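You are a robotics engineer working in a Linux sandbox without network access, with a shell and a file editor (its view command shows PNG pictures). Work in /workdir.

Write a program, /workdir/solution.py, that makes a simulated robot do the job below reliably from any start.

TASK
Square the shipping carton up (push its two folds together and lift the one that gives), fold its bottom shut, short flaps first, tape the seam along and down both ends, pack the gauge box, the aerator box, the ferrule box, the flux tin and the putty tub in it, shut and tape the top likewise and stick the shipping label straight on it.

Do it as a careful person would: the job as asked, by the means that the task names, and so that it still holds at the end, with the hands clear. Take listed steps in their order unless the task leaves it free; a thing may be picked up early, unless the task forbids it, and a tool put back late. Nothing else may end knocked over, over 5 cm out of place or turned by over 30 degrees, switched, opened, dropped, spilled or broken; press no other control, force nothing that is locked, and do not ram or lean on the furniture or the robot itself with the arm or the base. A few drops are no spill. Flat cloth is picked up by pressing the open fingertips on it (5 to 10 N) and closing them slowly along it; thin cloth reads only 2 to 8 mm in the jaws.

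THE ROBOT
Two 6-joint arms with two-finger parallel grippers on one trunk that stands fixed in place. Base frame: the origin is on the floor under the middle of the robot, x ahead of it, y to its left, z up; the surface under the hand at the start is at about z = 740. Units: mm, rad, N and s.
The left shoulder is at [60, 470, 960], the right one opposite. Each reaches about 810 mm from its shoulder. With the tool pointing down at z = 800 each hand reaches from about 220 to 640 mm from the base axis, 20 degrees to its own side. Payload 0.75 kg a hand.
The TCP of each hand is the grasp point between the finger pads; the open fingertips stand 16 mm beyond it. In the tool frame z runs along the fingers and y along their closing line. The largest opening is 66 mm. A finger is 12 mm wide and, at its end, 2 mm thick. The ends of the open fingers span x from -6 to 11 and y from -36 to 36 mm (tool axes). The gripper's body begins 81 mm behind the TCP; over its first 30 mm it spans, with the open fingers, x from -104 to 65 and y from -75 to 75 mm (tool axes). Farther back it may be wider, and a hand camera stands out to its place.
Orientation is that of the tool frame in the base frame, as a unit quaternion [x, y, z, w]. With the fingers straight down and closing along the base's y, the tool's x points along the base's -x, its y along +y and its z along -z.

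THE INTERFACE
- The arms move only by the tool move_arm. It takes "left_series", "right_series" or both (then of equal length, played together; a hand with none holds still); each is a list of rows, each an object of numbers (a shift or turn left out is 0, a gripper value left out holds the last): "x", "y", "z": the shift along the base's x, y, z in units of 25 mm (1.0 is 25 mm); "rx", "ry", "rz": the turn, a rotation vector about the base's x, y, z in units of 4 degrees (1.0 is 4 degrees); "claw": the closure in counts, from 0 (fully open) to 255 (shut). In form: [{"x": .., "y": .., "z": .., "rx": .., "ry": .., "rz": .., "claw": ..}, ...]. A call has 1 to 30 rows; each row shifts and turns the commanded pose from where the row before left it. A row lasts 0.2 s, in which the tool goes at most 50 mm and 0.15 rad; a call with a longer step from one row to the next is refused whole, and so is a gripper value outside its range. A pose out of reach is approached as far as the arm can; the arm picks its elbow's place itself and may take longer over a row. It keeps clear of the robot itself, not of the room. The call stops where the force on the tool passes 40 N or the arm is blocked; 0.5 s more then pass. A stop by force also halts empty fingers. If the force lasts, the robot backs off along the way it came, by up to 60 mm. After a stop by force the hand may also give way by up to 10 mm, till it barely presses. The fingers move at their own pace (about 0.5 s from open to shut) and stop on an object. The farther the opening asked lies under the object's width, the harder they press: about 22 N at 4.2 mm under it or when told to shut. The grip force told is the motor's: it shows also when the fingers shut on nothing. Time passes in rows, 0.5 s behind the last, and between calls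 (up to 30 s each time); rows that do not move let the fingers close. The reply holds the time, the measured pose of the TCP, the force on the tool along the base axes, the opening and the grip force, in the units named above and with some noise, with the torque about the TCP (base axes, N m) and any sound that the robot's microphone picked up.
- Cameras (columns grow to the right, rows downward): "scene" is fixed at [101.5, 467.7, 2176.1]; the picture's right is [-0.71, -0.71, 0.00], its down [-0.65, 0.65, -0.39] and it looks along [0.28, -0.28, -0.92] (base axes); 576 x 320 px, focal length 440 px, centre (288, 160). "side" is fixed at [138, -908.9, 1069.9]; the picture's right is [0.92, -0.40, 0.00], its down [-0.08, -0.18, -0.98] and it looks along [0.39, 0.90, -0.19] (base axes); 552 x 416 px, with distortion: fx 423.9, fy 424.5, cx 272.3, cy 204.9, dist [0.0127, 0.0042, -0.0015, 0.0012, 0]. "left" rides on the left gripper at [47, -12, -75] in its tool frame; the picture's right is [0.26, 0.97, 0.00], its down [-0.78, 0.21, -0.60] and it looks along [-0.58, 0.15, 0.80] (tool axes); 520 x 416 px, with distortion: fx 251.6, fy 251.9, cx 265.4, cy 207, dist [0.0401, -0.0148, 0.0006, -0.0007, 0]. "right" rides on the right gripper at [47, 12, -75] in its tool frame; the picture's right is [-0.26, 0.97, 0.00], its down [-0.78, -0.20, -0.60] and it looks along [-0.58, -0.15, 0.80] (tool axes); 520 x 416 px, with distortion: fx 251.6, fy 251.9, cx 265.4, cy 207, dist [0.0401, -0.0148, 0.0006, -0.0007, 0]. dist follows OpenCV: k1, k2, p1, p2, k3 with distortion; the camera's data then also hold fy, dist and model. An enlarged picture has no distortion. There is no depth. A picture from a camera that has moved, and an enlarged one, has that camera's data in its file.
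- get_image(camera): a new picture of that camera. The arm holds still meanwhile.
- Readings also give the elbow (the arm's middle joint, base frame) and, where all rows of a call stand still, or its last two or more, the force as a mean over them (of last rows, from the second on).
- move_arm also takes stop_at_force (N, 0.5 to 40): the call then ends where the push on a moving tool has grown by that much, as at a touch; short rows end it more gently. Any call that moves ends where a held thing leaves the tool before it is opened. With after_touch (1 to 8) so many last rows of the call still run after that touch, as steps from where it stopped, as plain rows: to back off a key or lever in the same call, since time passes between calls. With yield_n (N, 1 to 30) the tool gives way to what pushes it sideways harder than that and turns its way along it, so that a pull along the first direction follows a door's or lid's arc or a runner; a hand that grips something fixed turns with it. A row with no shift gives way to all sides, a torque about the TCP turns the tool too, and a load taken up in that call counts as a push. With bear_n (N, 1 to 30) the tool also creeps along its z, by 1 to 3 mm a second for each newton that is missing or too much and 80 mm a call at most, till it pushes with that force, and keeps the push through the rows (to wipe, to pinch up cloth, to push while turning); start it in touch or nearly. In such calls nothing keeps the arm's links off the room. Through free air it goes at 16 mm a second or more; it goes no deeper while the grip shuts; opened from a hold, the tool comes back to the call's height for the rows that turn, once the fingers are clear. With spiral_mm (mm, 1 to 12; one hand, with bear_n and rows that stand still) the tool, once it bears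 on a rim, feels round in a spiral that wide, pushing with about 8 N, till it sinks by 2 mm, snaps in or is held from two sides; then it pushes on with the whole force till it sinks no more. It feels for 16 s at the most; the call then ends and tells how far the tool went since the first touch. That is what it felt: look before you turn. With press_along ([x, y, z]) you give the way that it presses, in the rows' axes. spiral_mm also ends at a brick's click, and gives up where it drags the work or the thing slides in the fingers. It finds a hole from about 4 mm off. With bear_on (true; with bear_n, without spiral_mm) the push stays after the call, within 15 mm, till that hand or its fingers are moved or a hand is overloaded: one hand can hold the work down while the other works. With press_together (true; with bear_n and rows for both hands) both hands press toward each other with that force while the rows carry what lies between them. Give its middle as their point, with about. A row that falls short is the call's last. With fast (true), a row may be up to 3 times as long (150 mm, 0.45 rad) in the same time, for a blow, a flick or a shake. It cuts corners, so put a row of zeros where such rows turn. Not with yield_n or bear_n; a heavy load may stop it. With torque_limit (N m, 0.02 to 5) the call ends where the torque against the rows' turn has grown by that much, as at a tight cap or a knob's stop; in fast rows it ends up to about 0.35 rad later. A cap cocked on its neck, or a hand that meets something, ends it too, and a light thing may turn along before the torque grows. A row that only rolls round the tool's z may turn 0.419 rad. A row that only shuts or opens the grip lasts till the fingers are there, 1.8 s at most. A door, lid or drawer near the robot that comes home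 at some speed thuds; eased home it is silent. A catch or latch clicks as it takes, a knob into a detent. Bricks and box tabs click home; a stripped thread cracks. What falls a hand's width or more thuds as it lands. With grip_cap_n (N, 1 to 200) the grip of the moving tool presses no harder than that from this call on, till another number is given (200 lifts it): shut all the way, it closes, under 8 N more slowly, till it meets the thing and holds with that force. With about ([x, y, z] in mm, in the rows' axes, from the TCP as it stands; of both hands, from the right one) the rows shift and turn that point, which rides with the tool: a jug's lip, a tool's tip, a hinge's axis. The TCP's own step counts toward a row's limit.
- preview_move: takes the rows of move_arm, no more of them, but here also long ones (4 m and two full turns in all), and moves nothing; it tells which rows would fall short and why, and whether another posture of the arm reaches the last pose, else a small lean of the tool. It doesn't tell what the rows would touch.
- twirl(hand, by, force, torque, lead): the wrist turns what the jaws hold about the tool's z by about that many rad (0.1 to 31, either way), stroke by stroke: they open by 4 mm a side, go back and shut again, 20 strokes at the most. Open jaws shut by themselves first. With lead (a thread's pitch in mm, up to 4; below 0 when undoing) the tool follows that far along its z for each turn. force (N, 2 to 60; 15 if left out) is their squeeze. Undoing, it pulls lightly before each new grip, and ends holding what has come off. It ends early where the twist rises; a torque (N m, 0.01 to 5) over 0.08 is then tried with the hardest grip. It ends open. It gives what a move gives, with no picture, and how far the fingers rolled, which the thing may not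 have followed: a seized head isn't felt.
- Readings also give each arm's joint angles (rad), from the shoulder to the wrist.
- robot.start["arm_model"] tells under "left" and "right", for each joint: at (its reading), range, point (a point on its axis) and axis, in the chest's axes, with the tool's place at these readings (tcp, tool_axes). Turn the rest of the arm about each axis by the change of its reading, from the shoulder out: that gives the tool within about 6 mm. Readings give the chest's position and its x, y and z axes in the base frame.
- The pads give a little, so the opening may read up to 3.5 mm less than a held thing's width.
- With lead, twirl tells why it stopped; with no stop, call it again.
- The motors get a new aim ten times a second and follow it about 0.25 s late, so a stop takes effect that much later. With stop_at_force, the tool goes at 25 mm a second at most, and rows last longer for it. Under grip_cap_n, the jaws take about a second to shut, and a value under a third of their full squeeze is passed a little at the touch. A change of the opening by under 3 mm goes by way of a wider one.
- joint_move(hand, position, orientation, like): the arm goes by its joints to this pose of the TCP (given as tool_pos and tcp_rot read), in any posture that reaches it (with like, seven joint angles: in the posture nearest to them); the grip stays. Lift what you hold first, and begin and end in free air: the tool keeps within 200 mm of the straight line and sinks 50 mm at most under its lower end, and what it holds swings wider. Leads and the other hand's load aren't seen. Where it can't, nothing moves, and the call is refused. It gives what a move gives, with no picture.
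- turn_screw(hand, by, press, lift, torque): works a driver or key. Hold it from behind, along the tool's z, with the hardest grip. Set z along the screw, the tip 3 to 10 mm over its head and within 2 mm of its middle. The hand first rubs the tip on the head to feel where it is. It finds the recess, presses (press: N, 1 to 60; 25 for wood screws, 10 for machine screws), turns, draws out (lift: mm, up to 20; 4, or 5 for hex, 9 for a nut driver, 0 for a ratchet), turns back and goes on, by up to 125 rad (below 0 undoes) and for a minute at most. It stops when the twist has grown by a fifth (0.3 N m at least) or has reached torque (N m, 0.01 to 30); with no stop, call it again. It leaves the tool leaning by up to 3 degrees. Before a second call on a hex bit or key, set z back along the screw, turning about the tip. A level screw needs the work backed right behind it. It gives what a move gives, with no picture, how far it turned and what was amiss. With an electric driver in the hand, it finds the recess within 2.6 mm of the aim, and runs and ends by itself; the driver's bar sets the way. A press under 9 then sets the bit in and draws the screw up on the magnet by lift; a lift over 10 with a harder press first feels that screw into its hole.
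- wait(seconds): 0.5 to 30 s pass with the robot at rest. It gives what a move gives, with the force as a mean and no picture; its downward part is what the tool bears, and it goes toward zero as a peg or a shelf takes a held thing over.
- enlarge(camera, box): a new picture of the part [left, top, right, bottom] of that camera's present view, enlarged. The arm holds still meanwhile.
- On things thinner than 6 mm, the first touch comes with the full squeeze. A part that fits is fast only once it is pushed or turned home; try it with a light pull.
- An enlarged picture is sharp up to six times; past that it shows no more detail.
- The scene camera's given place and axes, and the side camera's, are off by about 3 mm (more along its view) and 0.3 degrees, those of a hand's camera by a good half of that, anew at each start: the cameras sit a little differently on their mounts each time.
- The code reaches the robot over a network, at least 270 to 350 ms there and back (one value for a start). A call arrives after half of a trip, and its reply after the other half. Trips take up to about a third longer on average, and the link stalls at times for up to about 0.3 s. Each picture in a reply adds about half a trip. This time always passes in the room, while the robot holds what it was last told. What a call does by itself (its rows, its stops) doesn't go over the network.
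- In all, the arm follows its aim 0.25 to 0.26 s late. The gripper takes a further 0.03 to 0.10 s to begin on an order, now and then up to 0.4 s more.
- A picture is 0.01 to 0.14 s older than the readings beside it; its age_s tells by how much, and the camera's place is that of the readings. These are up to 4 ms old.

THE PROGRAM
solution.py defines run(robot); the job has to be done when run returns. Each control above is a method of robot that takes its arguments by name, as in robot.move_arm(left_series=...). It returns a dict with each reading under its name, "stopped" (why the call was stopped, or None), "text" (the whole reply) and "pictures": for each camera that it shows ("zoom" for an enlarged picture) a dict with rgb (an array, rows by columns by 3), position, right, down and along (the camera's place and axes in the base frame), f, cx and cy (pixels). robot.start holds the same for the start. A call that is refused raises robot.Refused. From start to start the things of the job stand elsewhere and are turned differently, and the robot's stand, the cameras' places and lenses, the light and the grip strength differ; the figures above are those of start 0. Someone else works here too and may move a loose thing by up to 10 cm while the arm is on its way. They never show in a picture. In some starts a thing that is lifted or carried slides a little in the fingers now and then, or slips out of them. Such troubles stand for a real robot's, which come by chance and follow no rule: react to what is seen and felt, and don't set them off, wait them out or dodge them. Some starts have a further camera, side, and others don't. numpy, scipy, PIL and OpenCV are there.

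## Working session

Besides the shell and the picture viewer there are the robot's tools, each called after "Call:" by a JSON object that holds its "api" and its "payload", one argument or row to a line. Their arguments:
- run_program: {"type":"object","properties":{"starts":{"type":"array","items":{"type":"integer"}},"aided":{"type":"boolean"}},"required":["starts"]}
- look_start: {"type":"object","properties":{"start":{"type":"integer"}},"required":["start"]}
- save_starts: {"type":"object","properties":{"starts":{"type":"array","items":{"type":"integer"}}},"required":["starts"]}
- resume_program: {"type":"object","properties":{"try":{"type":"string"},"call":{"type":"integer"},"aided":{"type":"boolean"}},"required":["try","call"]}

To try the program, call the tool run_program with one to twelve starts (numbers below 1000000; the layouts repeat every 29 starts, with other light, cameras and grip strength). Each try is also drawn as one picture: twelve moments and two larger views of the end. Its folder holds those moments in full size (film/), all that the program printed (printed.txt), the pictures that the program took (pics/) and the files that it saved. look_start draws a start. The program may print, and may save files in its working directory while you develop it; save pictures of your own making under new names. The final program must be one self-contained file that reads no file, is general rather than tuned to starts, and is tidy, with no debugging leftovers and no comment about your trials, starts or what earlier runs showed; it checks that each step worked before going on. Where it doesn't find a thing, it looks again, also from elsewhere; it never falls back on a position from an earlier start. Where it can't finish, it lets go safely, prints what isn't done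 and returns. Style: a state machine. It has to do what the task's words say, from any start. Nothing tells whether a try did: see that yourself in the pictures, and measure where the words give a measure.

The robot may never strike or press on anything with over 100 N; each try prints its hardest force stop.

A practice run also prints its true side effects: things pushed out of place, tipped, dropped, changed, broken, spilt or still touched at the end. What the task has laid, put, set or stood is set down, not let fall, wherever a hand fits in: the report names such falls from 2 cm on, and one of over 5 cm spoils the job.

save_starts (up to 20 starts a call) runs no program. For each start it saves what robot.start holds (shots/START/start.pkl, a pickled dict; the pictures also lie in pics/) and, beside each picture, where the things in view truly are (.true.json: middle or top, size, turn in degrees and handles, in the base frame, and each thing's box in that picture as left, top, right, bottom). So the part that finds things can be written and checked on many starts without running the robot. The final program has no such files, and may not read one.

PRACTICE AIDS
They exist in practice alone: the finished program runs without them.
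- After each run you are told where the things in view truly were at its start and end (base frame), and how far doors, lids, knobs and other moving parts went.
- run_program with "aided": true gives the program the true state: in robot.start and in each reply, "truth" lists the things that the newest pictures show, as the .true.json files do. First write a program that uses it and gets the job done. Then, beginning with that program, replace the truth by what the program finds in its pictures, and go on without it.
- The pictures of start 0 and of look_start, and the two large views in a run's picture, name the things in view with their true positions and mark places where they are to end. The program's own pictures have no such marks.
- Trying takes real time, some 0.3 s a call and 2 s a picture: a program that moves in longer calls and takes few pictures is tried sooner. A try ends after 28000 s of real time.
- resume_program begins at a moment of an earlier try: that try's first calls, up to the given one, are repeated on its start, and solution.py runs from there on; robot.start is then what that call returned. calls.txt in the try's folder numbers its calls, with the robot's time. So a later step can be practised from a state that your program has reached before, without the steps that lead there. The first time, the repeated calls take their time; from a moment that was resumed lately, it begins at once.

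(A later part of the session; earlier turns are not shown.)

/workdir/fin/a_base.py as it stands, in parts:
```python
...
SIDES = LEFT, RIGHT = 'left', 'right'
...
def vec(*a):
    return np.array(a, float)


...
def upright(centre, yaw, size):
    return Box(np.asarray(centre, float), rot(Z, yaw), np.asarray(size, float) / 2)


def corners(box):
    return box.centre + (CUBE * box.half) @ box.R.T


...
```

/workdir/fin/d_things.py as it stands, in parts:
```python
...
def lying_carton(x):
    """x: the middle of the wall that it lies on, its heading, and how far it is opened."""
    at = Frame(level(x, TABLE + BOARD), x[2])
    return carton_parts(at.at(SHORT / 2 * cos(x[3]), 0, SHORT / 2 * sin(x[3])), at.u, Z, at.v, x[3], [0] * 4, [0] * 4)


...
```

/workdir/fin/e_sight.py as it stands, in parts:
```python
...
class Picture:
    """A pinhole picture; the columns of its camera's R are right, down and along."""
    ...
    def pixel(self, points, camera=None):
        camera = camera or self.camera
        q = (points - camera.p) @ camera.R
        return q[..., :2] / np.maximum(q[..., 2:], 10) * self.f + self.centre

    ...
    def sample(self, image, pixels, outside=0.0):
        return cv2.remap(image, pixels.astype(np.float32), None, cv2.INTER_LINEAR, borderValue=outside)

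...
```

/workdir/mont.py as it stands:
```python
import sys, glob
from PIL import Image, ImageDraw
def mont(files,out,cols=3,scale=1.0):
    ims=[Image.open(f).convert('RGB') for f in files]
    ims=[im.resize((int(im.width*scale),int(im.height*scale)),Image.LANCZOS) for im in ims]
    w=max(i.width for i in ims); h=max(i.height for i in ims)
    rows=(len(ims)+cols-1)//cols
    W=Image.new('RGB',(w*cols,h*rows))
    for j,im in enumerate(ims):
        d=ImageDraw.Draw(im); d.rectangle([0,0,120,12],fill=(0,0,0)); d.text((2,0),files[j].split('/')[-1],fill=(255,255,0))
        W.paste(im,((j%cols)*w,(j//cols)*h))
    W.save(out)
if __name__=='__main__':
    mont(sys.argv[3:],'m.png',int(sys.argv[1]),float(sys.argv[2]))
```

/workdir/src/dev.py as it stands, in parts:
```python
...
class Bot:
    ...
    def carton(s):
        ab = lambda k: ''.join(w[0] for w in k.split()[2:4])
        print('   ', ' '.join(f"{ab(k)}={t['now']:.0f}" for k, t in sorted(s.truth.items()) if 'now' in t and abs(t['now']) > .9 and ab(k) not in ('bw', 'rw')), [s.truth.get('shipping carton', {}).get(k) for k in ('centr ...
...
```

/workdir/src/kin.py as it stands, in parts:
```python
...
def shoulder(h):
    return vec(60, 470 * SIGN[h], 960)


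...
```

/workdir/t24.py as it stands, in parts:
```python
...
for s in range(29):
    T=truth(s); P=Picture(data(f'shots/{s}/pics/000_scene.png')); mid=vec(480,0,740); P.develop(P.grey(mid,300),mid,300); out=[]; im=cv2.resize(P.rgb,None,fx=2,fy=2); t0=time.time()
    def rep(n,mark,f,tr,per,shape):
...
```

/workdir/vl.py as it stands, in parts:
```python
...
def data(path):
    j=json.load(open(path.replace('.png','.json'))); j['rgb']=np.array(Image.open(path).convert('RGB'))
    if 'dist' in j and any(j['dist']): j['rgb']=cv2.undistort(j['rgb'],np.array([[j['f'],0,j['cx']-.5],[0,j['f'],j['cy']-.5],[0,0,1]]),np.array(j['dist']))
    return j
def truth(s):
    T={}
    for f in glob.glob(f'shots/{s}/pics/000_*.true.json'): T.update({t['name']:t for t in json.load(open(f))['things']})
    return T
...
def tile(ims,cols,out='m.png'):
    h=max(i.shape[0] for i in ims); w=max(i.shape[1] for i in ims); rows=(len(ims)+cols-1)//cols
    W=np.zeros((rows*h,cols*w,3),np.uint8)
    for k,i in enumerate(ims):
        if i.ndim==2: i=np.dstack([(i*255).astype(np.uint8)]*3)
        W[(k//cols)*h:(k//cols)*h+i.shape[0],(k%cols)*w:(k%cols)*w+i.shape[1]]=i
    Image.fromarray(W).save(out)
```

```bash
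cd /workdir; cat exp/flip.py; echo -----; cat exp/pack.py; echo -----; cat exp/e20.py; echo -----; cat exp/e21.py
```

```text
def heard(r): return [l[7:] for l in r['text'].split('\n') if l.startswith('heard')]
def cut(b):
    h = 'right'; C, u, v = box(b); O = vec(C[0], C[1], C[2] + 54.2); t = -u; w = np.cross(Z, t); off = vec(-29, -10, 0)
    def step(s, z, phi, F, pic=False, free=(1, 1, 0), **k):
        p, R, F = gunpose(b, O + (s + off[0]) * t + off[1] * w + (z + off[2]) * Z, t, phi, F)
        r = b.go(h, p, R, F, **k); p, R = b.pose(h); c = p + R @ b.point[h] - O; G = R @ b.mem['Gt']
        e = vec(c @ t - s, c @ w, c[2] - z); off[:3] -= .7 * e * np.array(free)
        print(b.n, (s, z, phi), 'roller', vec(c @ t, c @ w, c[2]).round(), 'phi', round(math.degrees(math.atan2(G[:, 0] @ t, -G[2, 0]))), heard(r))
        if pic: b.zp('side', O + (c @ t) * t + (c[2] - 5) * Z, 100)
        return 'snap' in r['text']
    step(146, 10, -50, 3 * t, step=5, free=(1, 1, 0))
    step(146, -10, -56, 1 * t - 3 * Z, free=(0, 1, 0), step=5)
    step(132, -10, -58, -3 * t - 3 * Z, free=(0, 1, 0), step=4)
    step(132, -27, -58, -4 * t - 3 * Z, True, free=(0, 1, 0), step=4)
    step(146, -32, -52, 1 * t - 3 * Z, free=(0, 1, 1), step=4)
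    step(148, -64, -40, 1 * t - 3 * Z, True, free=(0, 1, 1), step=4)
    for s in (142, 136, 130):
        if step(s, -64, -40, - 3 * Z, True, free=(0, 1, 0), step=4, turn=2): break
    step(175, -60, -45, 0 * Z, True, step=5); step(190, 0, -45, 0 * Z, step=8); step(150, 70, -30, 0 * Z, step=15, free=(0, 0, 0)); b.by(h, 200 * w + 20 * Z)
def give_gun(b, gam=48):
    h = 'right'; g = vec(cos(10), sin(10), 0); R = aim(-Z * sin(gam) + g * cos(gam), x=g); P = vec(355, -474, 769) if False else b.mem['H'] + 40 * g - 2 * Z
    b.point[h] = vec(0, 0, 16); glide(b, h, P + 200 * Z - 40 * Y, R, via=(0, -.1, -.1, 0, 0, 0)); b.path({h: [(P + 80 * Z - 15 * Y, R), (P + 50 * Z, R)]}, step=15); b.settle([h]); b.go(h, P + 2 * Z, step=6, still=1)
    b.claw(h, 0); b.path({h: [(P + 75 * Z - 25 * Y, R), (P + 200 * Z - 40 * Y, R)]}); b.pic('scene'); print(b.truth['red tape gun'])
def flip(b, C1, y1, N=9):
    C, u, v = box(b); y0 = b.truth['shipping carton']['yaw']; C0 = C - 15 * Z; C1 = vec(*C1, 740 + 54.2 + 15)
    def at(h, k, fl, sg, F=N, out=0, dz=0):
        a = y0 + (y1 - y0) * k; u = vec(cos(a), sin(a), 0); v = np.cross(Z, u); Q = rot(v, sg * 180 * k); e = 35 * cos(180 * k); n = SIGN[h] * v
        R = aim(-n * cos(e) - Q @ Z * sin(e), y=fl * Q @ u); p = C0 + (C1 - C0) * k + Z * (dz + 80 * max(0, sin(180 * k)) ** .5) + (85 + out) * n
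        return pt(p, R, (2.5 + 8.5 * np.clip(-R[:, 0] @ n * 4, -1, 1), 0, 16), -F * n)
    K = np.linspace(0, 1, 13); score = lambda h, fl, sg: max([ease(h, [at(h, k, fl, sg)[:2] for k in K], q) for q in postures(h, *at(h, 0, fl, sg)[:2])] + [-1])
    S = {(h, fl, sg): score(h, fl, sg) for h in SIDES for fl in (1, -1) for sg in (1, -1)}; print({k: round(float(x), 2) for k, x in S.items()})
    sg = max((1, -1), key=lambda sg: min(max(S[h, 1, sg], S[h, -1, sg]) for h in SIDES)); fl = {h: max((1, -1), key=lambda f: S[h, f, sg]) for h in SIDES}
    A = lambda h, k, **kw: at(h, k, fl[h], sg, **kw); look = lambda: (b.zp('side', C + 20 * Z, 300), b.carton(), b.show('flip'))
    for h in SIDES: b.enter(h, [A(h, 0, F=0, out=60, dz=120), A(h, 0, F=0, out=40)] + [A(h, k) for k in K])
    b.path({h: [A(h, 0, F=0, out=40, dz=20) + (66,), A(h, 0, F=0, out=12)] for h in SIDES}); b.settle()
    b.path({h: [A(h, 0, F=0), A(h, 0)] for h in SIDES}, step=5, still=1); look()
    b.path({h: [A(h, 0, dz=30)] + [A(h, k) for k in K[1:7]] for h in SIDES}, step=15, turn=5); look()
    b.path({h: [A(h, k) for k in K[7:-1]] + [A(h, 1, dz=25)] for h in SIDES}, step=15, turn=5); look()
    b.path({h: [A(h, 1, dz=-4)] for h in SIDES}, step=5, still=1); b.path({h: [A(h, 1, F=0, out=10), A(h, 1, F=0, out=50, dz=30), A(h, 1, F=0, out=60, dz=170)] for h in SIDES}, step=15); look(); b.mark('flipped')
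-----
def box(b):
    b.pic('scene'); t = b.truth['shipping carton']; u = vec(cos(t['yaw']), sin(t['yaw']), 0); u = u * np.sign(u[0]); v = np.cross(Z, u); b.carton()
    return np.array(t['centre']) + 81.5 * v, u, v
def glide(b, h, p, R, lift=0, q1=None):
    q0 = b.qd[h]; q1 = min(postures(h, p, R), key=lambda k: np.abs(k - q0).sum() + 5 * (k[4] * q0[4] < 0)); n = int(np.abs(q1 - q0).max() / .12) + 2; W = []; p0 = b.goal[h][0]
    for t in np.linspace(0, 1, n)[1:]:
        Rk = forward(h, q0 + (q1 - q0) * t)[1]; z = unit(b.goal[h][1][:, 2] * (1 - t) + R[:, 2] * t)
        W.append((p0 * (1 - t) + p * t + lift * math.sin(math.pi * t) * Z, aim(z, Rk[:, 1])))
    return b.path({h: W}, turn=8)
def pick(b, name):
    h = 'left'; b.pic('scene'); t = b.truth[name]; L, W, H = t['size']; p = vec(*t['centre'][:2], TABLE + H + 2)
    yaws = [t['yaw'], t['yaw'] + 180] if L != W else range(0, 360, 45)
    Rs = [aim(-Z, x=vec(cos(a), sin(a), 0)) for a in yaws]; R = min(Rs, key=lambda R: min(abs(q[5]) for q in postures(h, p, R) if q[4] > 0))
    glide(b, h, p + 70 * Z, R); b.path({h: [(p + 30 * Z, R, (0, 0, 0), 66)]}); b.settle([h]); b.go(h, p, step=8, still=1); b.settle([h], 1); b.claw(h, 255); b.show(name, [h]); b.go(h, p + 60 * Z, step=15)
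    return H
def put(b, p, R, W, via=None):
    h = 'left'; b.path({h: [(p + 22 * Z, R)]}, step=15); b.settle([h]); b.go(h, p + 2 * Z, step=6, still=1); b.claw(h, round(255 * (1 - min(66, W + 8) / 66))); b.show('put', [h])
def carry(b, C1, y1, N=9, z=20):
    C, u, v = box(b); y0 = math.degrees(math.atan2(u[1], u[0])); C0 = vec(C[0], C[1], C[2] + z); C1 = vec(*C1, C0[2])
    def A(h, k, F=N, out=0, dz=0):
        a = y0 + (y1 - y0) * k; u = vec(cos(a), sin(a), 0); n = SIGN[h] * np.cross(Z, u)
        return pt(C0 + (C1 - C0) * k + Z * dz + (85 + out) * n, lean(-n, 32), (-6, 0, 16), -F * n)
    for h in SIDES: b.enter(h, [A(h, 0, F=0, out=60, dz=150), A(h, 0, F=0, out=40), A(h, 0), A(h, 1)])
    b.path({h: [A(h, 0, F=0, out=40, dz=20) + (66,), A(h, 0, F=0, out=12)] for h in SIDES}); b.settle()
    b.path({h: [A(h, 0, F=0), A(h, 0)] for h in SIDES}, step=5, still=1); b.path({h: [A(h, 0, dz=12), A(h, 1, dz=12), A(h, 1, dz=-3)] for h in SIDES}, step=12, turn=4, still=1); b.show('carried')
    b.path({h: [A(h, 1, F=0, out=10), A(h, 1, F=0, out=50, dz=30), A(h, 1, F=0, out=60, dz=190)] for h in SIDES}, step=15)
def splay(b):
    k = Top(b)
    def A(h, a, dz=0, F=0, fl=1, gap=0):
        n = SIGN[h] * k.v; z = -Z * sin(70) - n * cos(70); R = aim(z, x=-n * fl); p = k.O + (83 + 55 * sin(a)) * n + (55 * cos(a) + dz) * Z - (gap + 18 * cos(a)) * (n * cos(a) - Z * sin(a)) + 2 * Z
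        return pt(p, R, (0, 0, 16), F * (n * cos(a) - Z * sin(a))) + (0,)
    for h in SIDES: b.enter(h, [A(h, 0, 70, gap=-40), A(h, 0, 70, gap=20), A(h, 0, gap=20), A(h, 90)])
    b.path({h: [A(h, 0, 60, gap=20)] for h in SIDES}); b.settle(); b.path({h: [A(h, 0, gap=20)] + [A(h, a, F=min(5, a / 6)) for a in (0, 20, 40, 60, 80, 98)] for h in SIDES}, step=10, still=3); b.zp('side', k.O, 260); b.carton()
    b.path({h: [A(h, 70), A(h, 40), A(h, 35, 100)] for h in SIDES}, step=20); b.go('right', vec(330, -300, 1050))
def pack(b):
    h = 'left'; b.go(h, vec(380, 330, 1000))
    for name, i, j, z in (('gauge box', -36, 31, 0), ('putty tub', -36, -43, 0), ('ferrule box', 26, -33, 0), ('aerator box', 26, 38, 0), ('flux tin', -36, 28, 36)):
        H = pick(b, name); W = b.truth[name]['size'][1]; b.go(h, b.goal[h][0] * vec(1, 1, 0) + 980 * Z); C, u, v = box(b); R = aim(-Z, x=np.sign(j) * v); F = vec(C[0], C[1], 747 + H + 2 + z)
        glide(b, h, vec(C[0], C[1], 980) + .4 * i * u + .6 * j * v, R); b.settle([h], 1); b.go(h, vec(C[0], C[1], 747 + 45 + H + z) + .8 * i * u + .8 * j * v, step=15)
        put(b, F + i * u + j * v, R, W); b.zp('side', C + 60 * Z, 220); b.path({h: [(F + i * u + j * v + 30 * Z, R), (vec(C[0], C[1], 980) + .4 * i * u + .6 * j * v, R)]}, step=20); b.pic(h)
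        t = b.truth[name]; C2, u, v = box(b); d = np.array(t['centre']) - C2; print(name, round(d @ u), round(d @ v), t['centre'][2], t['yaw'], t['tilt']); b.go(h, vec(380, 330, 980))
    b.mark('packed')
-----
def pack3(b):
    h = 'left'; b.go(h, vec(380, 330, 1000))
    for name, i, j, z in (('gauge box', -36, 31, 0), ('ferrule box', 26, -33, 0), ('flux tin', -36, 28, 36)):
        H = pick(b, name); W = b.truth[name]['size'][1]; b.go(h, b.goal[h][0] * vec(1, 1, 0) + 980 * Z); C, u, v = box(b); R = aim(-Z, x=np.sign(j) * v); F = vec(C[0], C[1], 747 + H + 2 + z)
        glide(b, h, vec(C[0], C[1], 980) + .4 * i * u + .6 * j * v, R); b.settle([h], 1); b.go(h, vec(C[0], C[1], 747 + 45 + H + z) + .8 * i * u + .8 * j * v, step=15)
        put(b, F + i * u + j * v, R, W); b.path({h: [(F + i * u + j * v + 30 * Z, R), (vec(C[0], C[1], 980) + .4 * i * u + .6 * j * v, R)]}, step=20); b.go(h, vec(380, 330, 980))
    b.mark('packed')
def carry2(b, C1, y1, N=11, z=10):
    C, u, v = box(b); y0 = math.degrees(math.atan2(u[1], u[0])); C0 = vec(C[0], C[1], C[2] + z); C1 = vec(*C1, C0[2])
    def A(h, k, F=N, out=0, dz=0):
        a = y0 + (y1 - y0) * k; u = vec(cos(a), sin(a), 0); n = SIGN[h] * np.cross(Z, u)
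        return pt(C0 + (C1 - C0) * k + Z * dz + (85 + out) * n, lean(-n, 32), (-6, 0, 16), -F * n)
    for h in SIDES: b.enter(h, [A(h, 0, F=0, out=100, dz=150), A(h, 0, F=0, out=90, dz=60), A(h, 0), A(h, 1)])
    b.path({h: [A(h, 0, F=0, out=90, dz=62) + (66,)] for h in SIDES}); b.settle(n=1)
    b.path({h: [A(h, 0, F=0, out=45, dz=70), A(h, 0, F=3, out=20, dz=90), A(h, 0, F=6, out=0, dz=100)] for h in SIDES}, step=10, still=5); b.zp('side', C + 60 * Z, 260); b.carton()
    b.path({h: [A(h, 0, F=0, out=45, dz=80), A(h, 0, F=0, out=30, dz=10), A(h, 0, F=0, out=12)] for h in SIDES}, step=15); b.zp('side', C + 60 * Z, 260); b.carton()
    b.path({h: [A(h, 0, F=0), A(h, 0)] for h in SIDES}, step=5, still=1); b.path({h: [A(h, 0, dz=8), A(h, 1, dz=8), A(h, 1, dz=-3)] for h in SIDES}, step=12, turn=4, still=1); b.show('carried')
    b.path({h: [A(h, 1, F=0, out=10), A(h, 1, F=0, out=70, dz=40), A(h, 1, F=0, out=80, dz=190)] for h in SIDES}, step=15); b.mark('carried')
def close2(b):
    k = Top(b); u, v, P = k.u, k.v, k.P; look = lambda: (b.zp('side', k.O, 220), b.carton()); see = lambda: (b.pic('scene'), b.carton())
    def L(d, z, F=0, j=46): return pt(P(d - 116.5, j, z), lean(u, 45), (9, 0, 16), -F * Z) + (10,)
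    def Rs(d, z, g=66): return pt(P(116.5 - d + g / 2, 33, z), lean(v, 65), (2, 0, 16)) + (g,)
    def at(h, a, r=60, F=0, out=0):
        i = -SIGN[h] * v; n = Z * sin(a) - i * cos(a); p = k.O - 83 * i + r * (Z * cos(a) + i * sin(a)) + (2 + out) * n
        if h == 'left': return pt(p - 45 * u + n * 8 * cos(a), lean(u, 45), (9 * sin(a), 0, 16), -F * n) + (0,)
        return pt(p - 55 * u, lean(v, 45), (6 * sin(a), 0, 16), -F * n) + (40,)
    arc = [(-18, 60), (-4, 60), (22, 54), (35, 33), (32, 10), (25, -6)]
    b.enter('left', [L(-70, 130), L(-18, 60), L(25, -10), at('left', 0), at('left', 90)]); b.enter('right', [Rs(-40, 150), Rs(-30, 60), Rs(35, -33), Rs(35, 130), at('right', 0), at('right', 90)])
    b.path({'left': [L(-40, 60), L(-18, 60)], 'right': [Rs(-40, 60), Rs(-28, 60)]}); b.settle()
    b.path({'left': [L(d, z) for d, z in arc], 'right': [Rs(d - 3 - 8 * max(0, z - 36) / 24, z) for d, z in arc]}, step=12, still=1); b.show('short'); look()
    b.path({'left': [L(24, -12, 18)]}, step=6); b.path({'right': [Rs(35, -33)]}, step=8, still=1); see()
    b.path({'right': [Rs(19, -33, 21)]}, step=2, still=2); b.show('squeeze'); look(); b.call('wait', seconds=12)
    b.path({'right': [Rs(35, -33), Rs(35, 20), Rs(35, 125)]}, step=15); see(); b.mark('shorts')
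    h = 'right'; b.path({h: [up(at(h, -15, out=20), 65), at(h, -15, out=20)]}); b.settle([h], 1)
    b.path({h: [at(h, 0, F=2), at(h, 15, F=5), at(h, 30, F=6)]}, step=8, still=2); b.show('near30'); look()
    b.path({h: [at(h, a, r, F) for a, r, F in ((45, 60, 6), (60, 60, 6), (75, 58, 7), (90, 55, 16))]}, step=8, still=1); b.show('near90'); look()
    h = 'left'; b.path({h: [L(20, 8), L(-30, 45), L(-20, 110), up(at(h, -15, out=20), 65), at(h, -15, out=20)]}, step=20); b.settle([h], 1); see()
    b.path({h: [at(h, 0, F=2), at(h, 15, F=5), at(h, 30, F=6)] + [at(h, a, r, F) for a, r, F in ((45, 60, 6), (60, 60, 6), (75, 58, 7), (90, 55, 9))]}, step=8, still=1); b.show('far90'); look(); b.call('wait', seconds=12)
    b.path({h: [at(h, 70, F=3), at(h, 45), at(h, 35), up(at(h, 35), 50)] for h in SIDES}, step=12); b.by('right', -120 * v + 30 * Z); b.mark('long')
    k = Top(b); H = lambda z, F=0: pt(k.P(-85, 0, z), lean(u, 45), (9, 0, 16), -F * Z) + (66,)
    b.path({'left': [H(100), H(70)]}); b.settle(['left']); b.path({'left': [H(30, 4), H(3.5, 14)]}, step=8, still=1); b.show('hold', ['left']); look(); b.mark('hold')
def run(robot):
    global RESUME
    RESUME = ('033_start15', 'splayed'); b = Bot(robot)
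    try:
        b.enter('left', [(vec(380, 330, 1000), DOWN)]); pack3(b); carry2(b, (410, -105), -28); close2(b)
    finally: b.save()
-----
def follow(b, paths, cap=25, gain=.7, **k):
    for i in range(max(len(v) for v in paths.values())):
        b.path({h: [v[min(i, len(v) - 1)]] for h, v in paths.items()}, **k); out = ''
        for h in paths:
            e = b.goal[h][0] - b.pose(h)[0]; s = b.bias[h] + gain * e; b.bias[h] = s * min(1, cap / np.linalg.norm(s)); out += f' {h[0]} e{e.round()} b{b.bias[h].round()} F{np.round(b.r[h + "_contact_force"])}'
        print('    f', i, out)
def close2(b):
    k = Top(b); u, v, P = k.u, k.v, k.P; look = lambda: (b.zp('side', k.O, 220), b.carton()); see = lambda: (b.pic('scene'), b.carton())
    def L(d, z, F=0 * Z, j=46): return pt(P(d - 116.5, j, z), lean(u, 45), (9, 0, 16), F) + (10,)
    def Rs(d, z, g=66, F=0 * Z): return pt(P(116.5 - d + g / 2, 33, z), lean(v, 65), (2, 0, 16), F) + (g,)
    def at(h, a, r=60, F=0, out=0):
        i = -SIGN[h] * v; n = Z * sin(a) - i * cos(a); p = k.O - 83 * i + r * (Z * cos(a) + i * sin(a)) + (2 + out) * n
        if h == 'left': return pt(p - 45 * u + n * 8 * cos(a), lean(u, 45), (9 * sin(a), 0, 16), -F * n) + (0,)
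        return pt(p - 55 * u, lean(v, 45), (6 * sin(a), 0, 16), -F * n) + (40,)
    arc = [(r * sin(a) - 3 * cos(a), r * cos(a) - 2, f * cos(a), f * sin(a)) for a, r, f in ((0, 64, 1), (25, 62, 4), (50, 56, 5), (72, 46, 7), (92, 36, 9))]
    b.path({'left': [(vec(380, 200, 1080), b.goal['left'][1])], 'right': [(vec(380, -300, 1080), b.goal['right'][1])]})
    b.jump('right', *Rs(0, 200)[:2], k=0); b.enter('left', [L(-70, 170), L(-18, 60), L(25, -10), at('left', 0), at('left', 90)]); print(b.q('left'), b.q('right'))
    b.path({'left': [L(-40, 100), L(-18, 62)], 'right': [Rs(-28, 120), Rs(-28, 62)]}); b.settle()
    follow(b, {'left': [L(d, z, f * u - g * Z) for d, z, f, g in arc], 'right': [Rs(d - 8 * max(0, z - 36) / 24, z, F=-f * u - g * Z) for d, z, f, g in arc]}, step=12); b.show('short'); look()
    b.path({'left': [L(24, -12, -18 * Z)]}, step=6); follow(b, {'right': [Rs(35, -18, F=-7 * Z + 3 * u), Rs(35, -33, F=-5 * Z + 4 * u)]}, step=8); see()
    follow(b, {'right': [Rs(27, -33, 44, F=-4 * Z), Rs(19, -33, 21, F=-3 * Z)]}, step=3, still=1); b.show('squeeze'); look(); b.call('wait', seconds=12); b.bias['right'] *= 0
    b.path({'right': [Rs(35, -33), Rs(35, 20), Rs(35, 125)]}, step=15); see(); b.mark('shorts')
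    if ang(b, 'left top') < 80: return
    h = 'right'; b.path({h: [up(at(h, -15, out=20), 65), at(h, -15, out=20)]}); b.settle([h], 1)
    b.path({h: [at(h, 0, F=2), at(h, 15, F=5), at(h, 30, F=6)]}, step=8, still=2); b.show('near30'); look()
    if ang(b, 'front top') < 12: return
    b.path({h: [at(h, a, r, F) for a, r, F in ((45, 60, 6), (60, 60, 6), (75, 58, 7), (90, 55, 16))]}, step=8, still=1); b.show('near90'); look()
    h = 'left'; b.bias[h] *= 0; b.path({h: [L(20, 8), L(-30, 45), L(-20, 110), up(at(h, -15, out=20), 65), at(h, -15, out=20)]}, step=20); b.settle([h], 1); see()
    b.path({h: [at(h, 0, F=2), at(h, 15, F=5), at(h, 30, F=6)] + [at(h, a, r, F) for a, r, F in ((45, 60, 6), (60, 60, 6), (75, 58, 7), (90, 55, 9))]}, step=8, still=1); b.show('far90'); look(); b.call('wait', seconds=12)
    b.path({h: [at(h, 70, F=3), at(h, 45), at(h, 35), up(at(h, 35), 50)] for h in SIDES}, step=12); b.by('right', -120 * v + 30 * Z); b.mark('long')
    k = Top(b); H = lambda z, F=0: pt(k.P(-85, 0, z), lean(u, 45), (9, 0, 16), -F * Z) + (66,)
    b.path({'left': [H(100), H(70)]}); b.settle(['left']); b.path({'left': [H(30, 4), H(3.5, 14)]}, step=8, still=1); b.show('hold', ['left']); look(); b.mark('hold')
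def run(robot):
    global RESUME
    RESUME = ('034_start15', 'carried'); b = Bot(robot)
    try: close2(b)
    finally: b.save()
```

```bash
cd /workdir; cat > t25.py <<'E'
from vl import *
ims=[]
for s in range(29):
    T=truth(s); im=np.full((330,460,3),255,np.uint8)
    px=lambda p:(int((650-p[1])*.35),int((900-p[0])*.35))
    def poly(pts,c,t=1): cv2.polylines(im,[cv2.convexHull(np.array([px(p) for p in pts],np.int32))],True,c,t)
    for n,t in T.items():
        if n=='shipping carton':
            for p in lying_carton(vec(*t['centre'][:2],t['yaw'],2)): poly(p,(150,100,50))
        elif 'carton' in n: continue
        elif 'size' in t and 'centre' in t:
            c={'gauge box':(0,160,0),'aerator box':(0,0,255),'ferrule box':(160,0,160),'flux tin':(255,0,0),'putty tub':(200,180,0)}.get(n,(0,0,0))
            poly(corners(upright(t['centre'],t.get('yaw',0),t['size'])),c,2 if n in ITEMS else 1)
    for h in SIDES: cv2.circle(im,px(shoulder(h)),4,(0,0,0),-1); cv2.circle(im,px(shoulder(h)),int(570*.35),(200,200,200),1)
    cv2.putText(im,str(s),(5,20),0,.7,(0,0,0),2); ims.append(im)
tile(ims[:15],4,'m0.png'); tile(ims[15:],4,'m1.png')
print(set(n for s in range(29) for n in truth(s)))
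E
python3 t25.py
```

```text
{'shipping carton back bottom flap', 'red tape gun', 'aerator box', 'shipping carton left bottom flap', 'gauge box', 'ferrule box', 'putty tub', 'shipping carton', 'shipping carton right top flap', 'shipping carton left top flap', 'flux tin', 'shipping label', 'shipping carton right wall', 'shipping carton back top flap', 'shipping carton back wall', 'shipping carton front bottom flap', 'shipping carton inside', 'shipping carton left wall', 'shipping carton right bottom flap', 'shipping carton front top flap'}
```

View /workdir/m0.png

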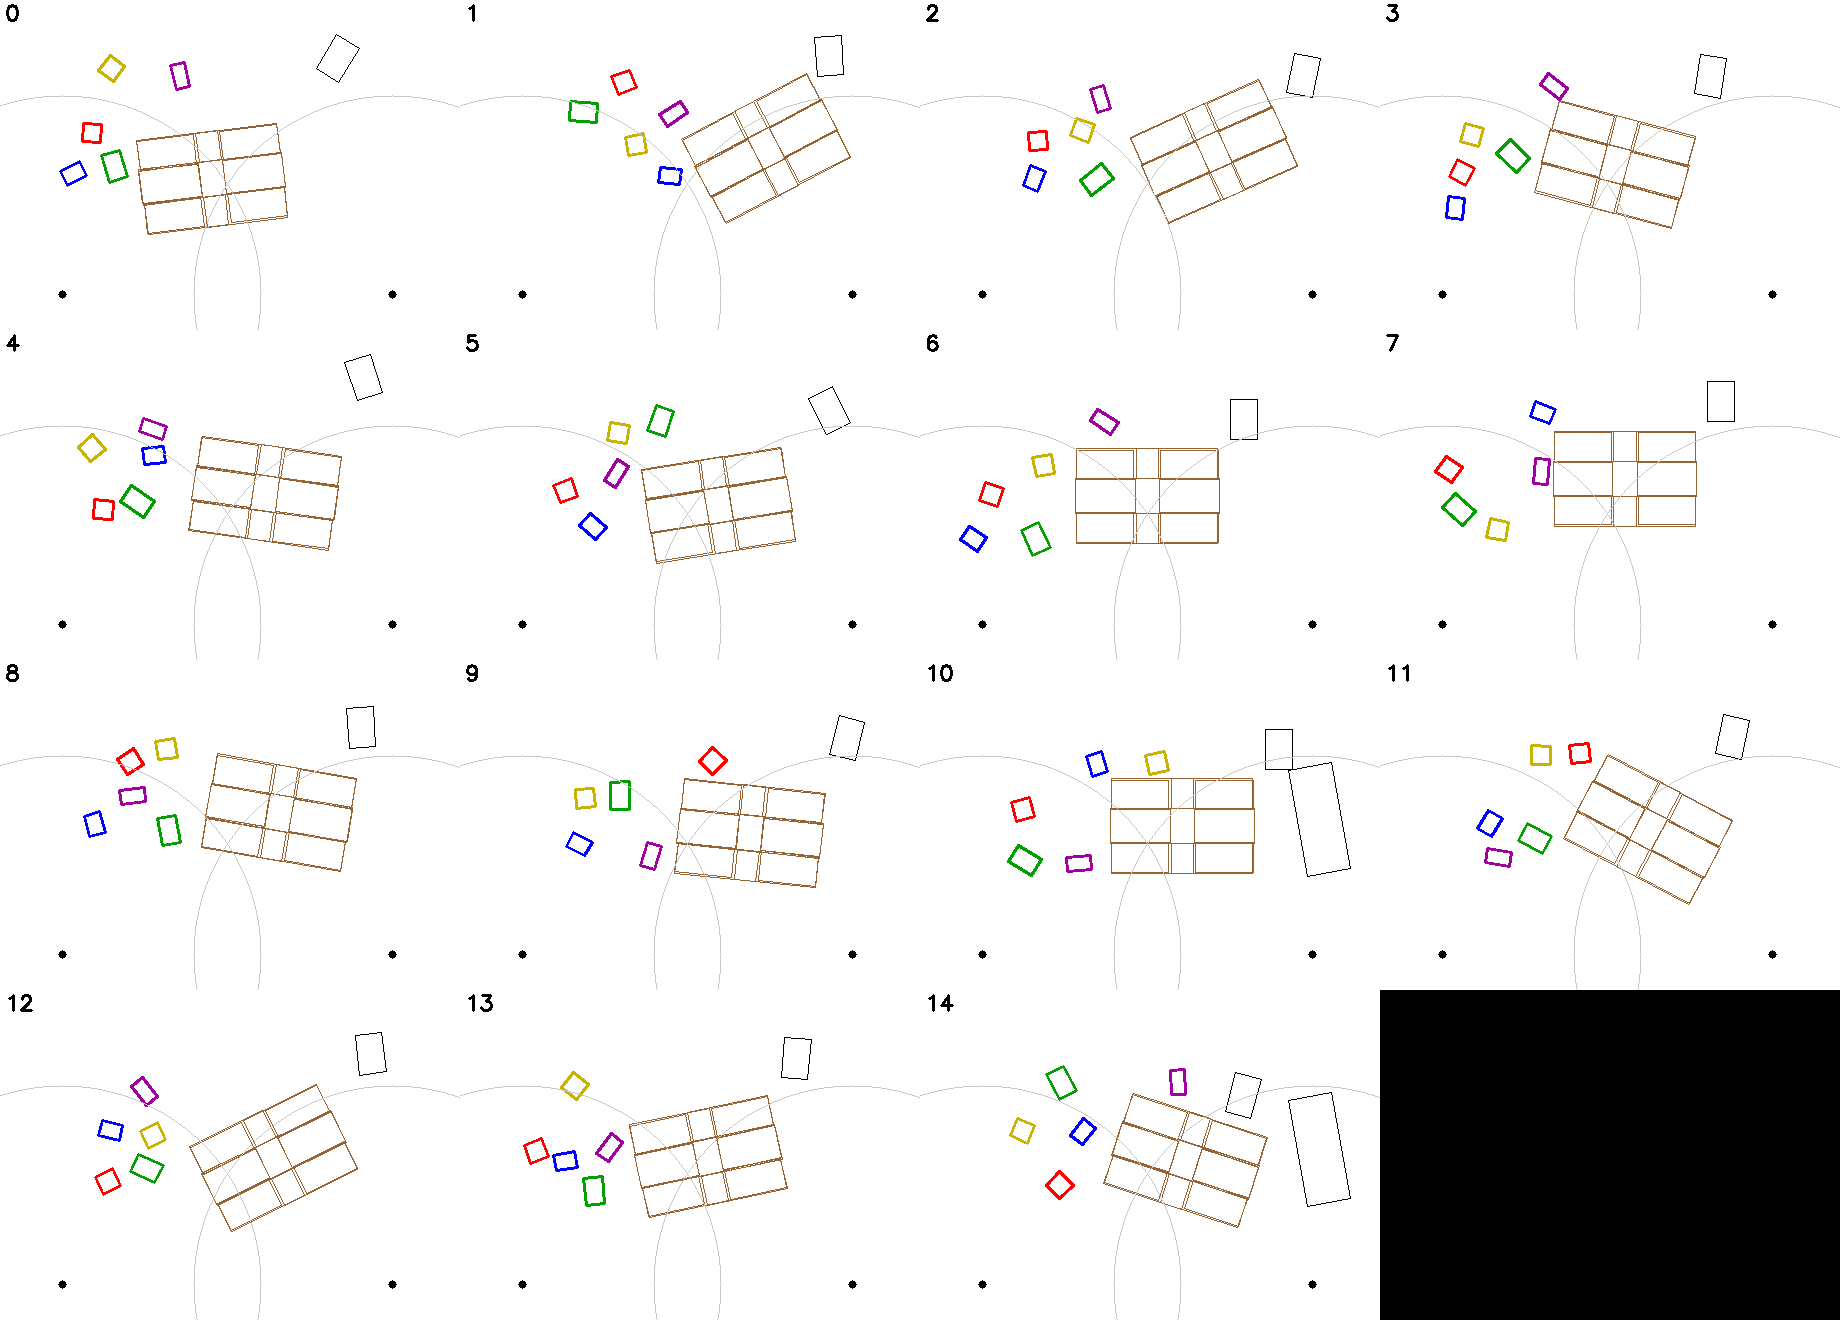

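View /workdir/m1.png

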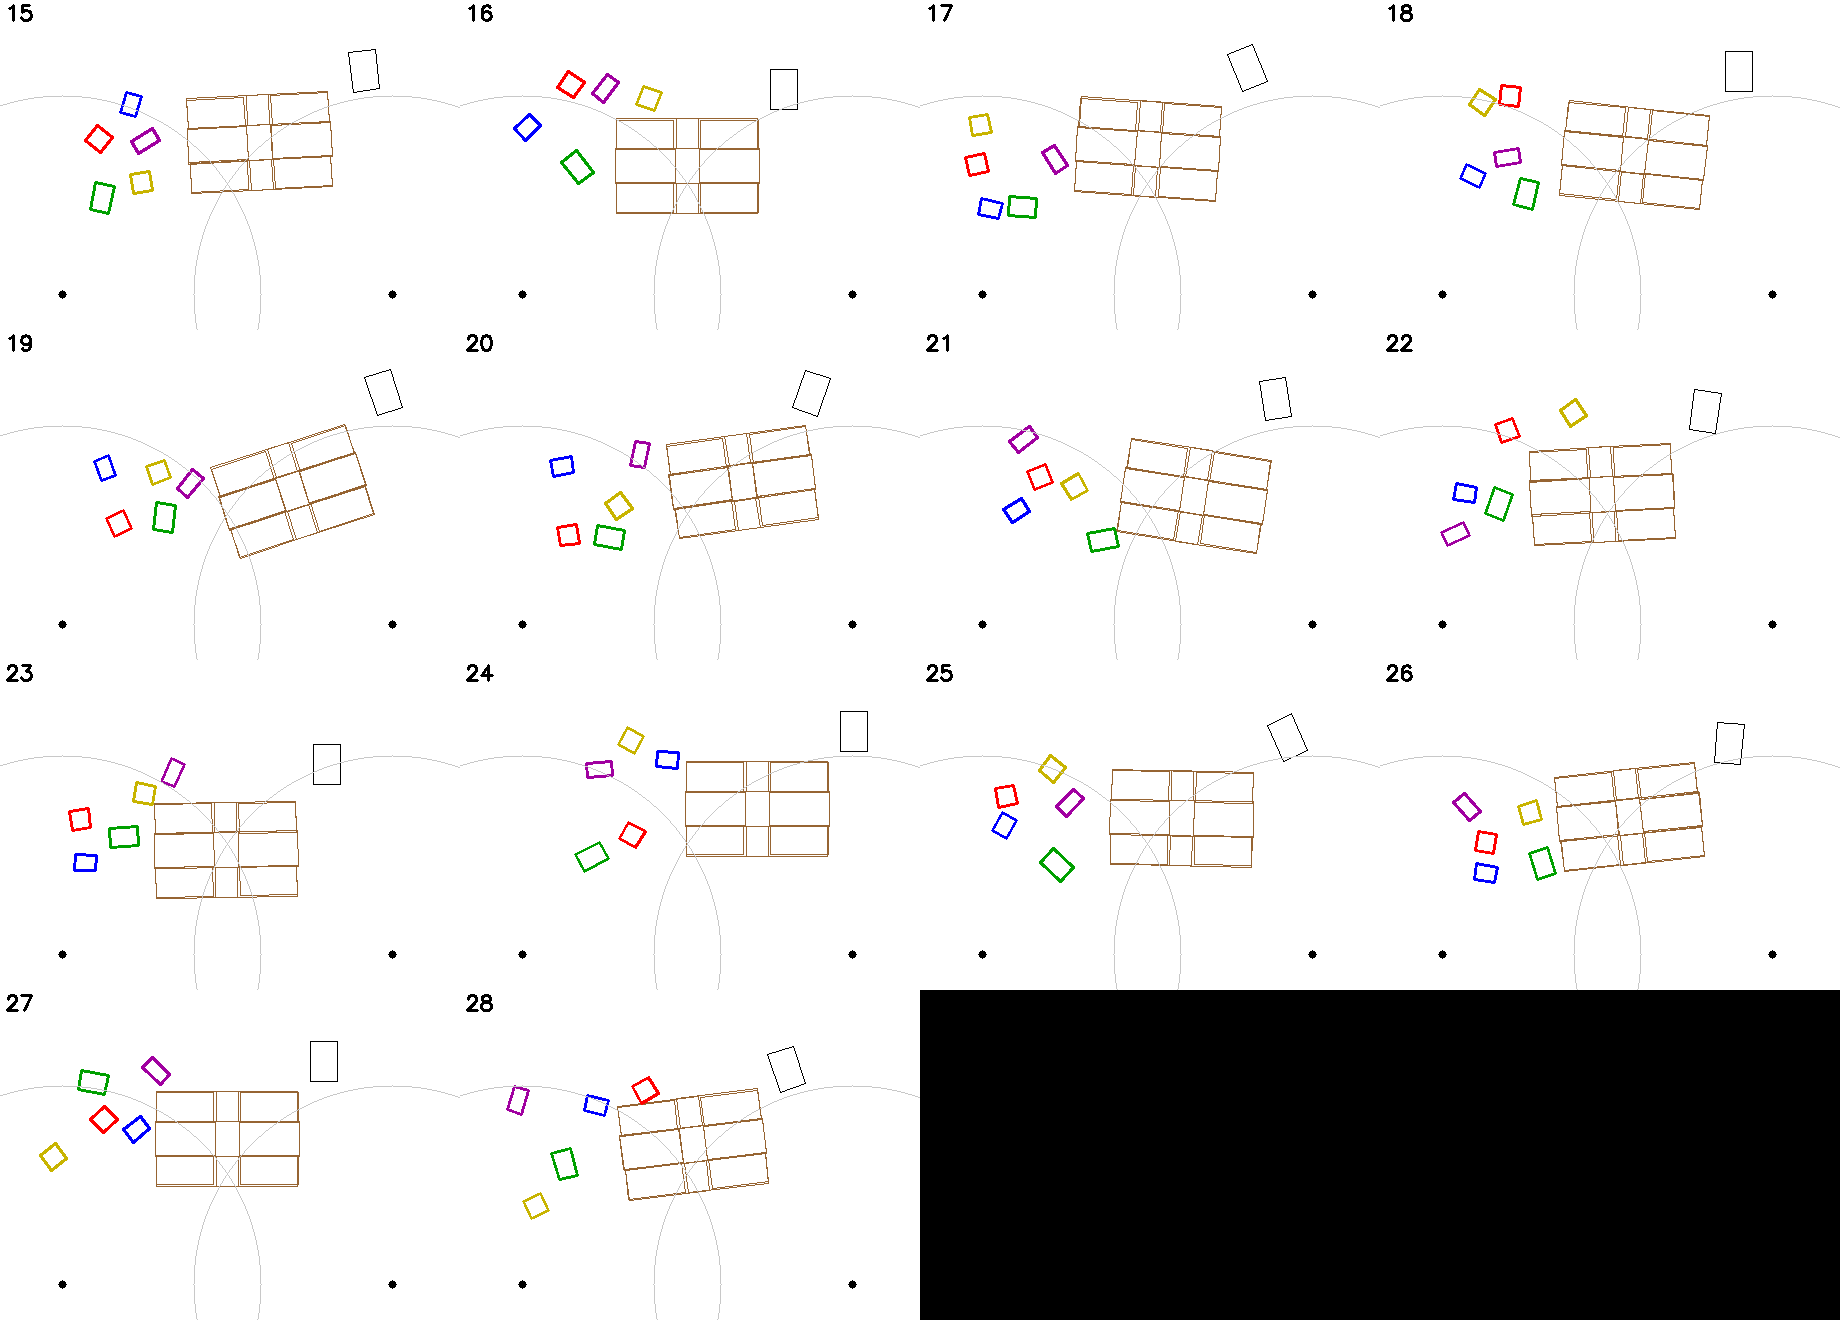

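```bash
cd /workdir; cat > t26.py <<'E'
from vl import *
ims=[]
for s in range(29):
    T=truth(s); P=Picture(data(f'shots/{s}/pics/000_scene.png'))
    xs=np.arange(950,100,-4.); ys=np.arange(700,-700,-4.)
    G=np.stack(np.meshgrid(ys,xs),-1)[...,::-1]; G=np.dstack([G,np.full(G.shape[:2],740.)])
    im=P.sample(P.rgb,P.pixel(G)).copy()
    for y in (300,400,500): im[::4,int((700-y)/4)]=(255,255,0)
    for x in (300,600): im[int((950-x)/4),::4]=(255,255,0)
    cv2.putText(im,str(s),(5,20),0,.7,(255,255,255),2); ims.append(im)
    C=np.array([T[n]['centre'] for n in ITEMS if n in T])
    print(s,P.camera.p.round(),round(P.f),P.size,'items y max',C[:,1].max(),'x',C[:,0].min(),C[:,0].max(),'z',T['shipping carton']['centre'][2])
tile(ims,5)
E
python3 t26.py
```

```text
0 [ 102.  468. 2176.] 440 [576 320] items y max 440.0 x 404.0 704.0 z 742.0
1 [ 336. -379. 1816.] 406 [576 320] items y max 297.0 x 397.0 665.0 z 742.0
2 [ -32.    4. 2163.] 440 [576 320] items y max 324.0 x 388.0 617.0 z 742.0
3 [ 173.  131. 1833.] 398 [576 320] items y max 434.0 x 305.0 653.0 z 742.0
4 [ 214.   86. 1893.] 346 [576 320] items y max 388.0 x 386.0 617.0 z 742.0
5 [ 257.  -54. 1900.] 371 [576 320] items y max 348.0 x 339.0 640.0 z 742.0
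6 [ 166.   -9. 1881.] 440 [576 320] items y max 497.0 x 303.0 638.0 z 742.0
7 [ -12.  303. 2150.] 440 [576 320] items y max 453.0 x 329.0 664.0 z 742.0
8 [ 233.   86. 1862.] 378 [576 320] items y max 379.0 x 413.0 645.0 z 742.0
9 [ 253.   30. 1884.] 368 [576 320] items y max 309.0 x 340.0 611.0 z 742.0
10 [ 430.  -52. 1964.] 265 [576 320] items y max 355.0 x 319.0 606.0 z 742.0
11 [  89.  -55. 2173.] 440 [576 320] items y max 336.0 x 336.0 633.0 z 742.0
12 [ 126.  284. 2171.] 436 [576 320] items y max 342.0 x 353.0 611.0 z 742.0
13 [ 707.   65. 1855.] 424 [576 320] items y max 432.0 x 325.0 625.0 z 742.0
14 [  97. -393. 1852.] 416 [576 320] items y max 357.0 x 342.0 636.0 z 742.0
15 [ 227.    2. 1898.] 440 [576 320] items y max 367.0 x 335.0 601.0 z 742.0
16 [ 517.   81. 1868.] 306 [576 320] items y max 458.0 x 422.0 658.0 z 742.0
17 [ 105.  402. 2224.] 419 [576 320] items y max 487.0 x 303.0 543.0 z 742.0
18 [ 214.  -54. 1858.] 440 [576 320] items y max 384.0 x 347.0 625.0 z 742.0
19 [ 297.    4. 1926.] 348 [576 320] items y max 350.0 x 347.0 505.0 z 742.0
20 [ 184. -134. 1838.] 440 [576 320] items y max 358.0 x 307.0 544.0 z 742.0
21 [  74.  337. 2146.] 440 [576 320] items y max 374.0 x 300.0 588.0 z 742.0
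22 [ -23.  352. 2117.] 440 [576 320] items y max 434.0 x 318.0 663.0 z 742.0
23 [ 213.  125. 1846.] 337 [576 320] items y max 421.0 x 321.0 578.0 z 742.0
24 [ 209.  161. 2046.] 322 [576 320] items y max 273.0 x 338.0 670.0 z 742.0
25 [ 388.   88. 1940.] 276 [576 320] items y max 409.0 x 314.0 589.0 z 742.0
26 [  82.  181. 1842.] 374 [576 320] items y max 402.0 x 291.0 480.0 z 742.0
27 [ 172.   10. 1837.] 424 [576 320] items y max 497.0 x 423.0 669.0 z 742.0
28 [ 213.   72. 1868.] 440 [576 320] items y max 484.0 x 282.0 614.0 z 742.0
```

View /workdir/m.png

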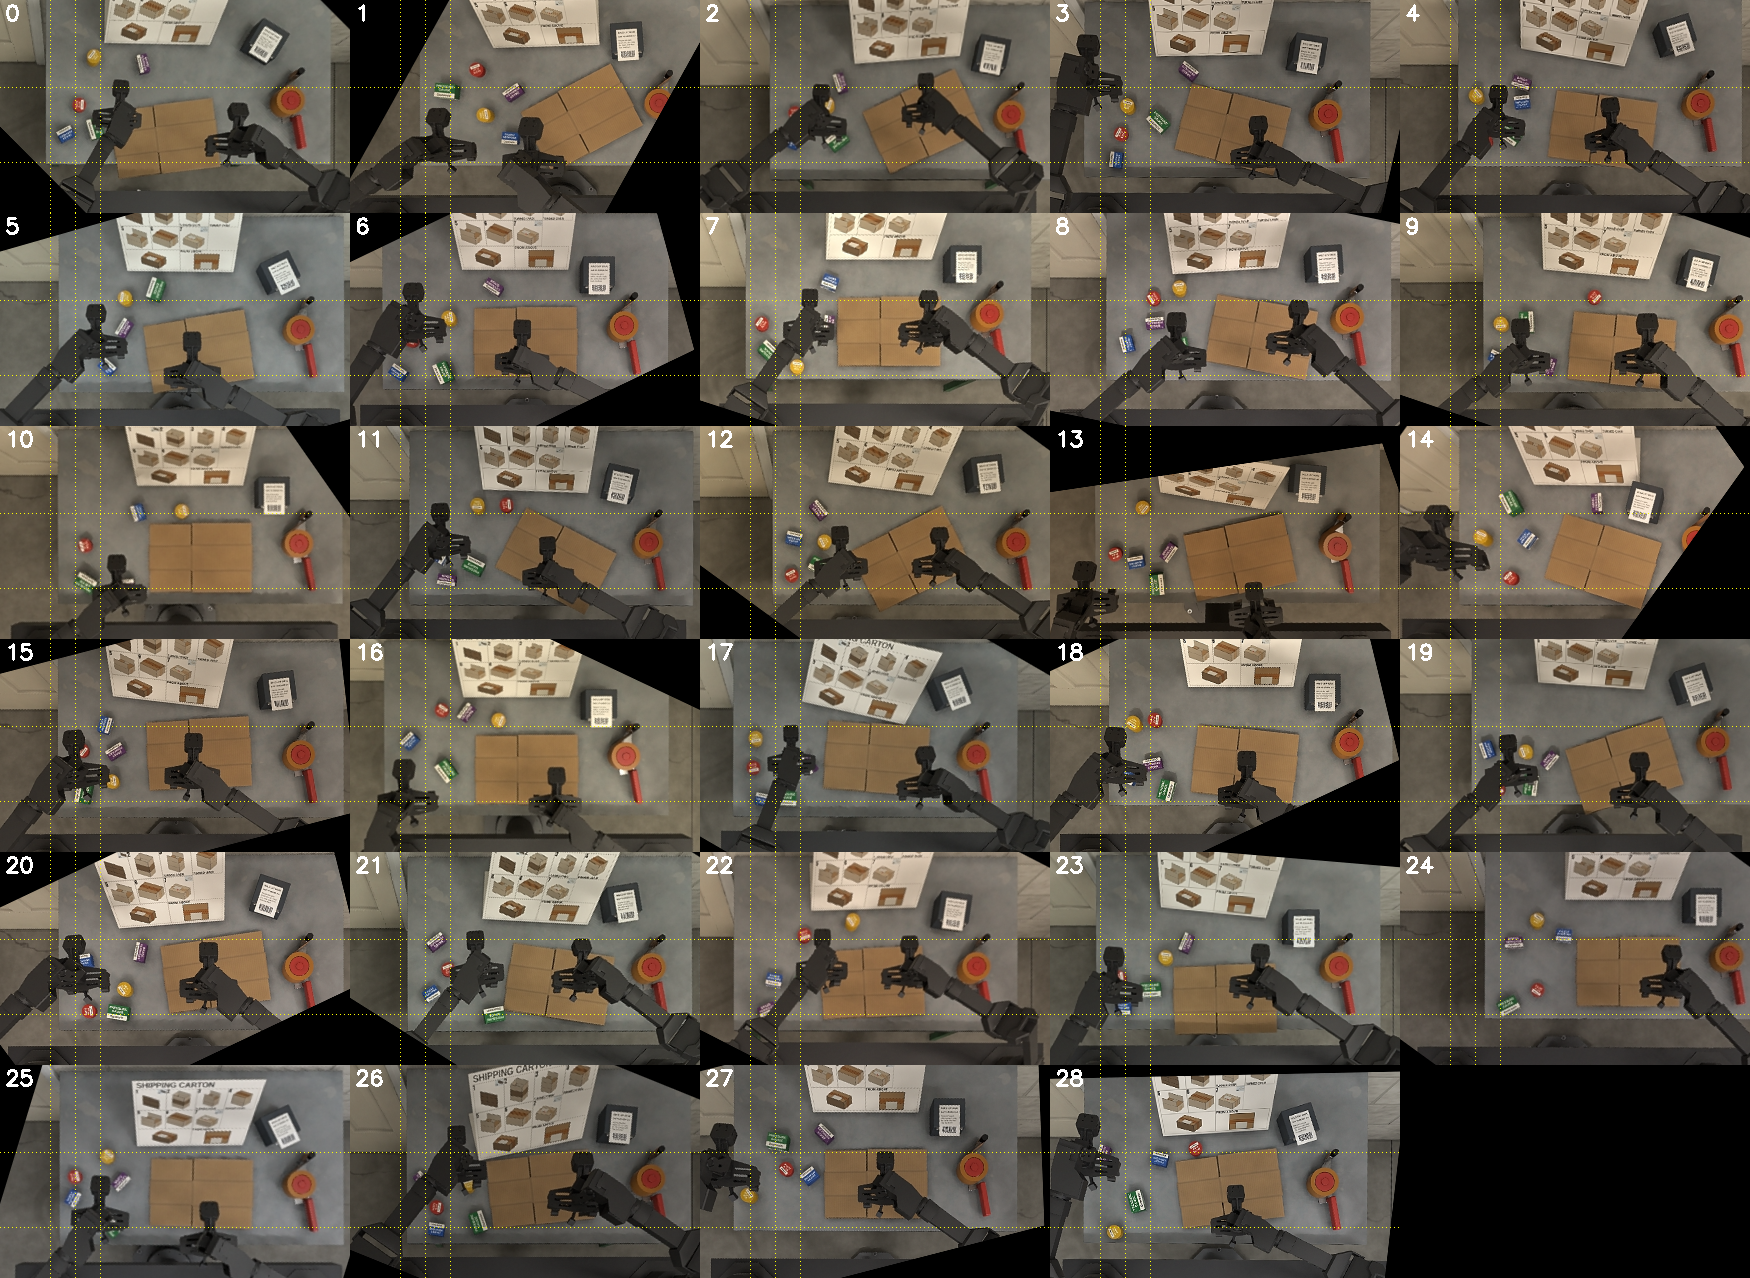

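```bash
cd /workdir
ls data/p036; python3 mont.py 3 1 data/p036/535_right.png data/p036/543_right.png data/p036/554_right.png data/p036/563_right.png data/p036/572_right.png data/p036/581_right.png
```

```text
528_zoom.json
528_zoom.png
529_scene.json
529_scene.png
530_scene.json
530_scene.png
535_right.json
535_right.png
543_right.json
543_right.png
544_scene.json
544_scene.png
545_scene.json
545_scene.png
552_side.json
552_side.png
553_zoom.json
553_zoom.png
554_right.json
554_right.png
562_zoom.json
562_zoom.png
563_right.json
563_right.png
571_zoom.json
571_zoom.png
572_right.json
572_right.png
576_zoom.json
576_zoom.png
577_right.json
577_right.png
580_zoom.json
580_zoom.png
581_right.json
581_right.png
587_zoom.json
587_zoom.png
588_zoom.json
588_zoom.png
596_scene.json
596_scene.png
```

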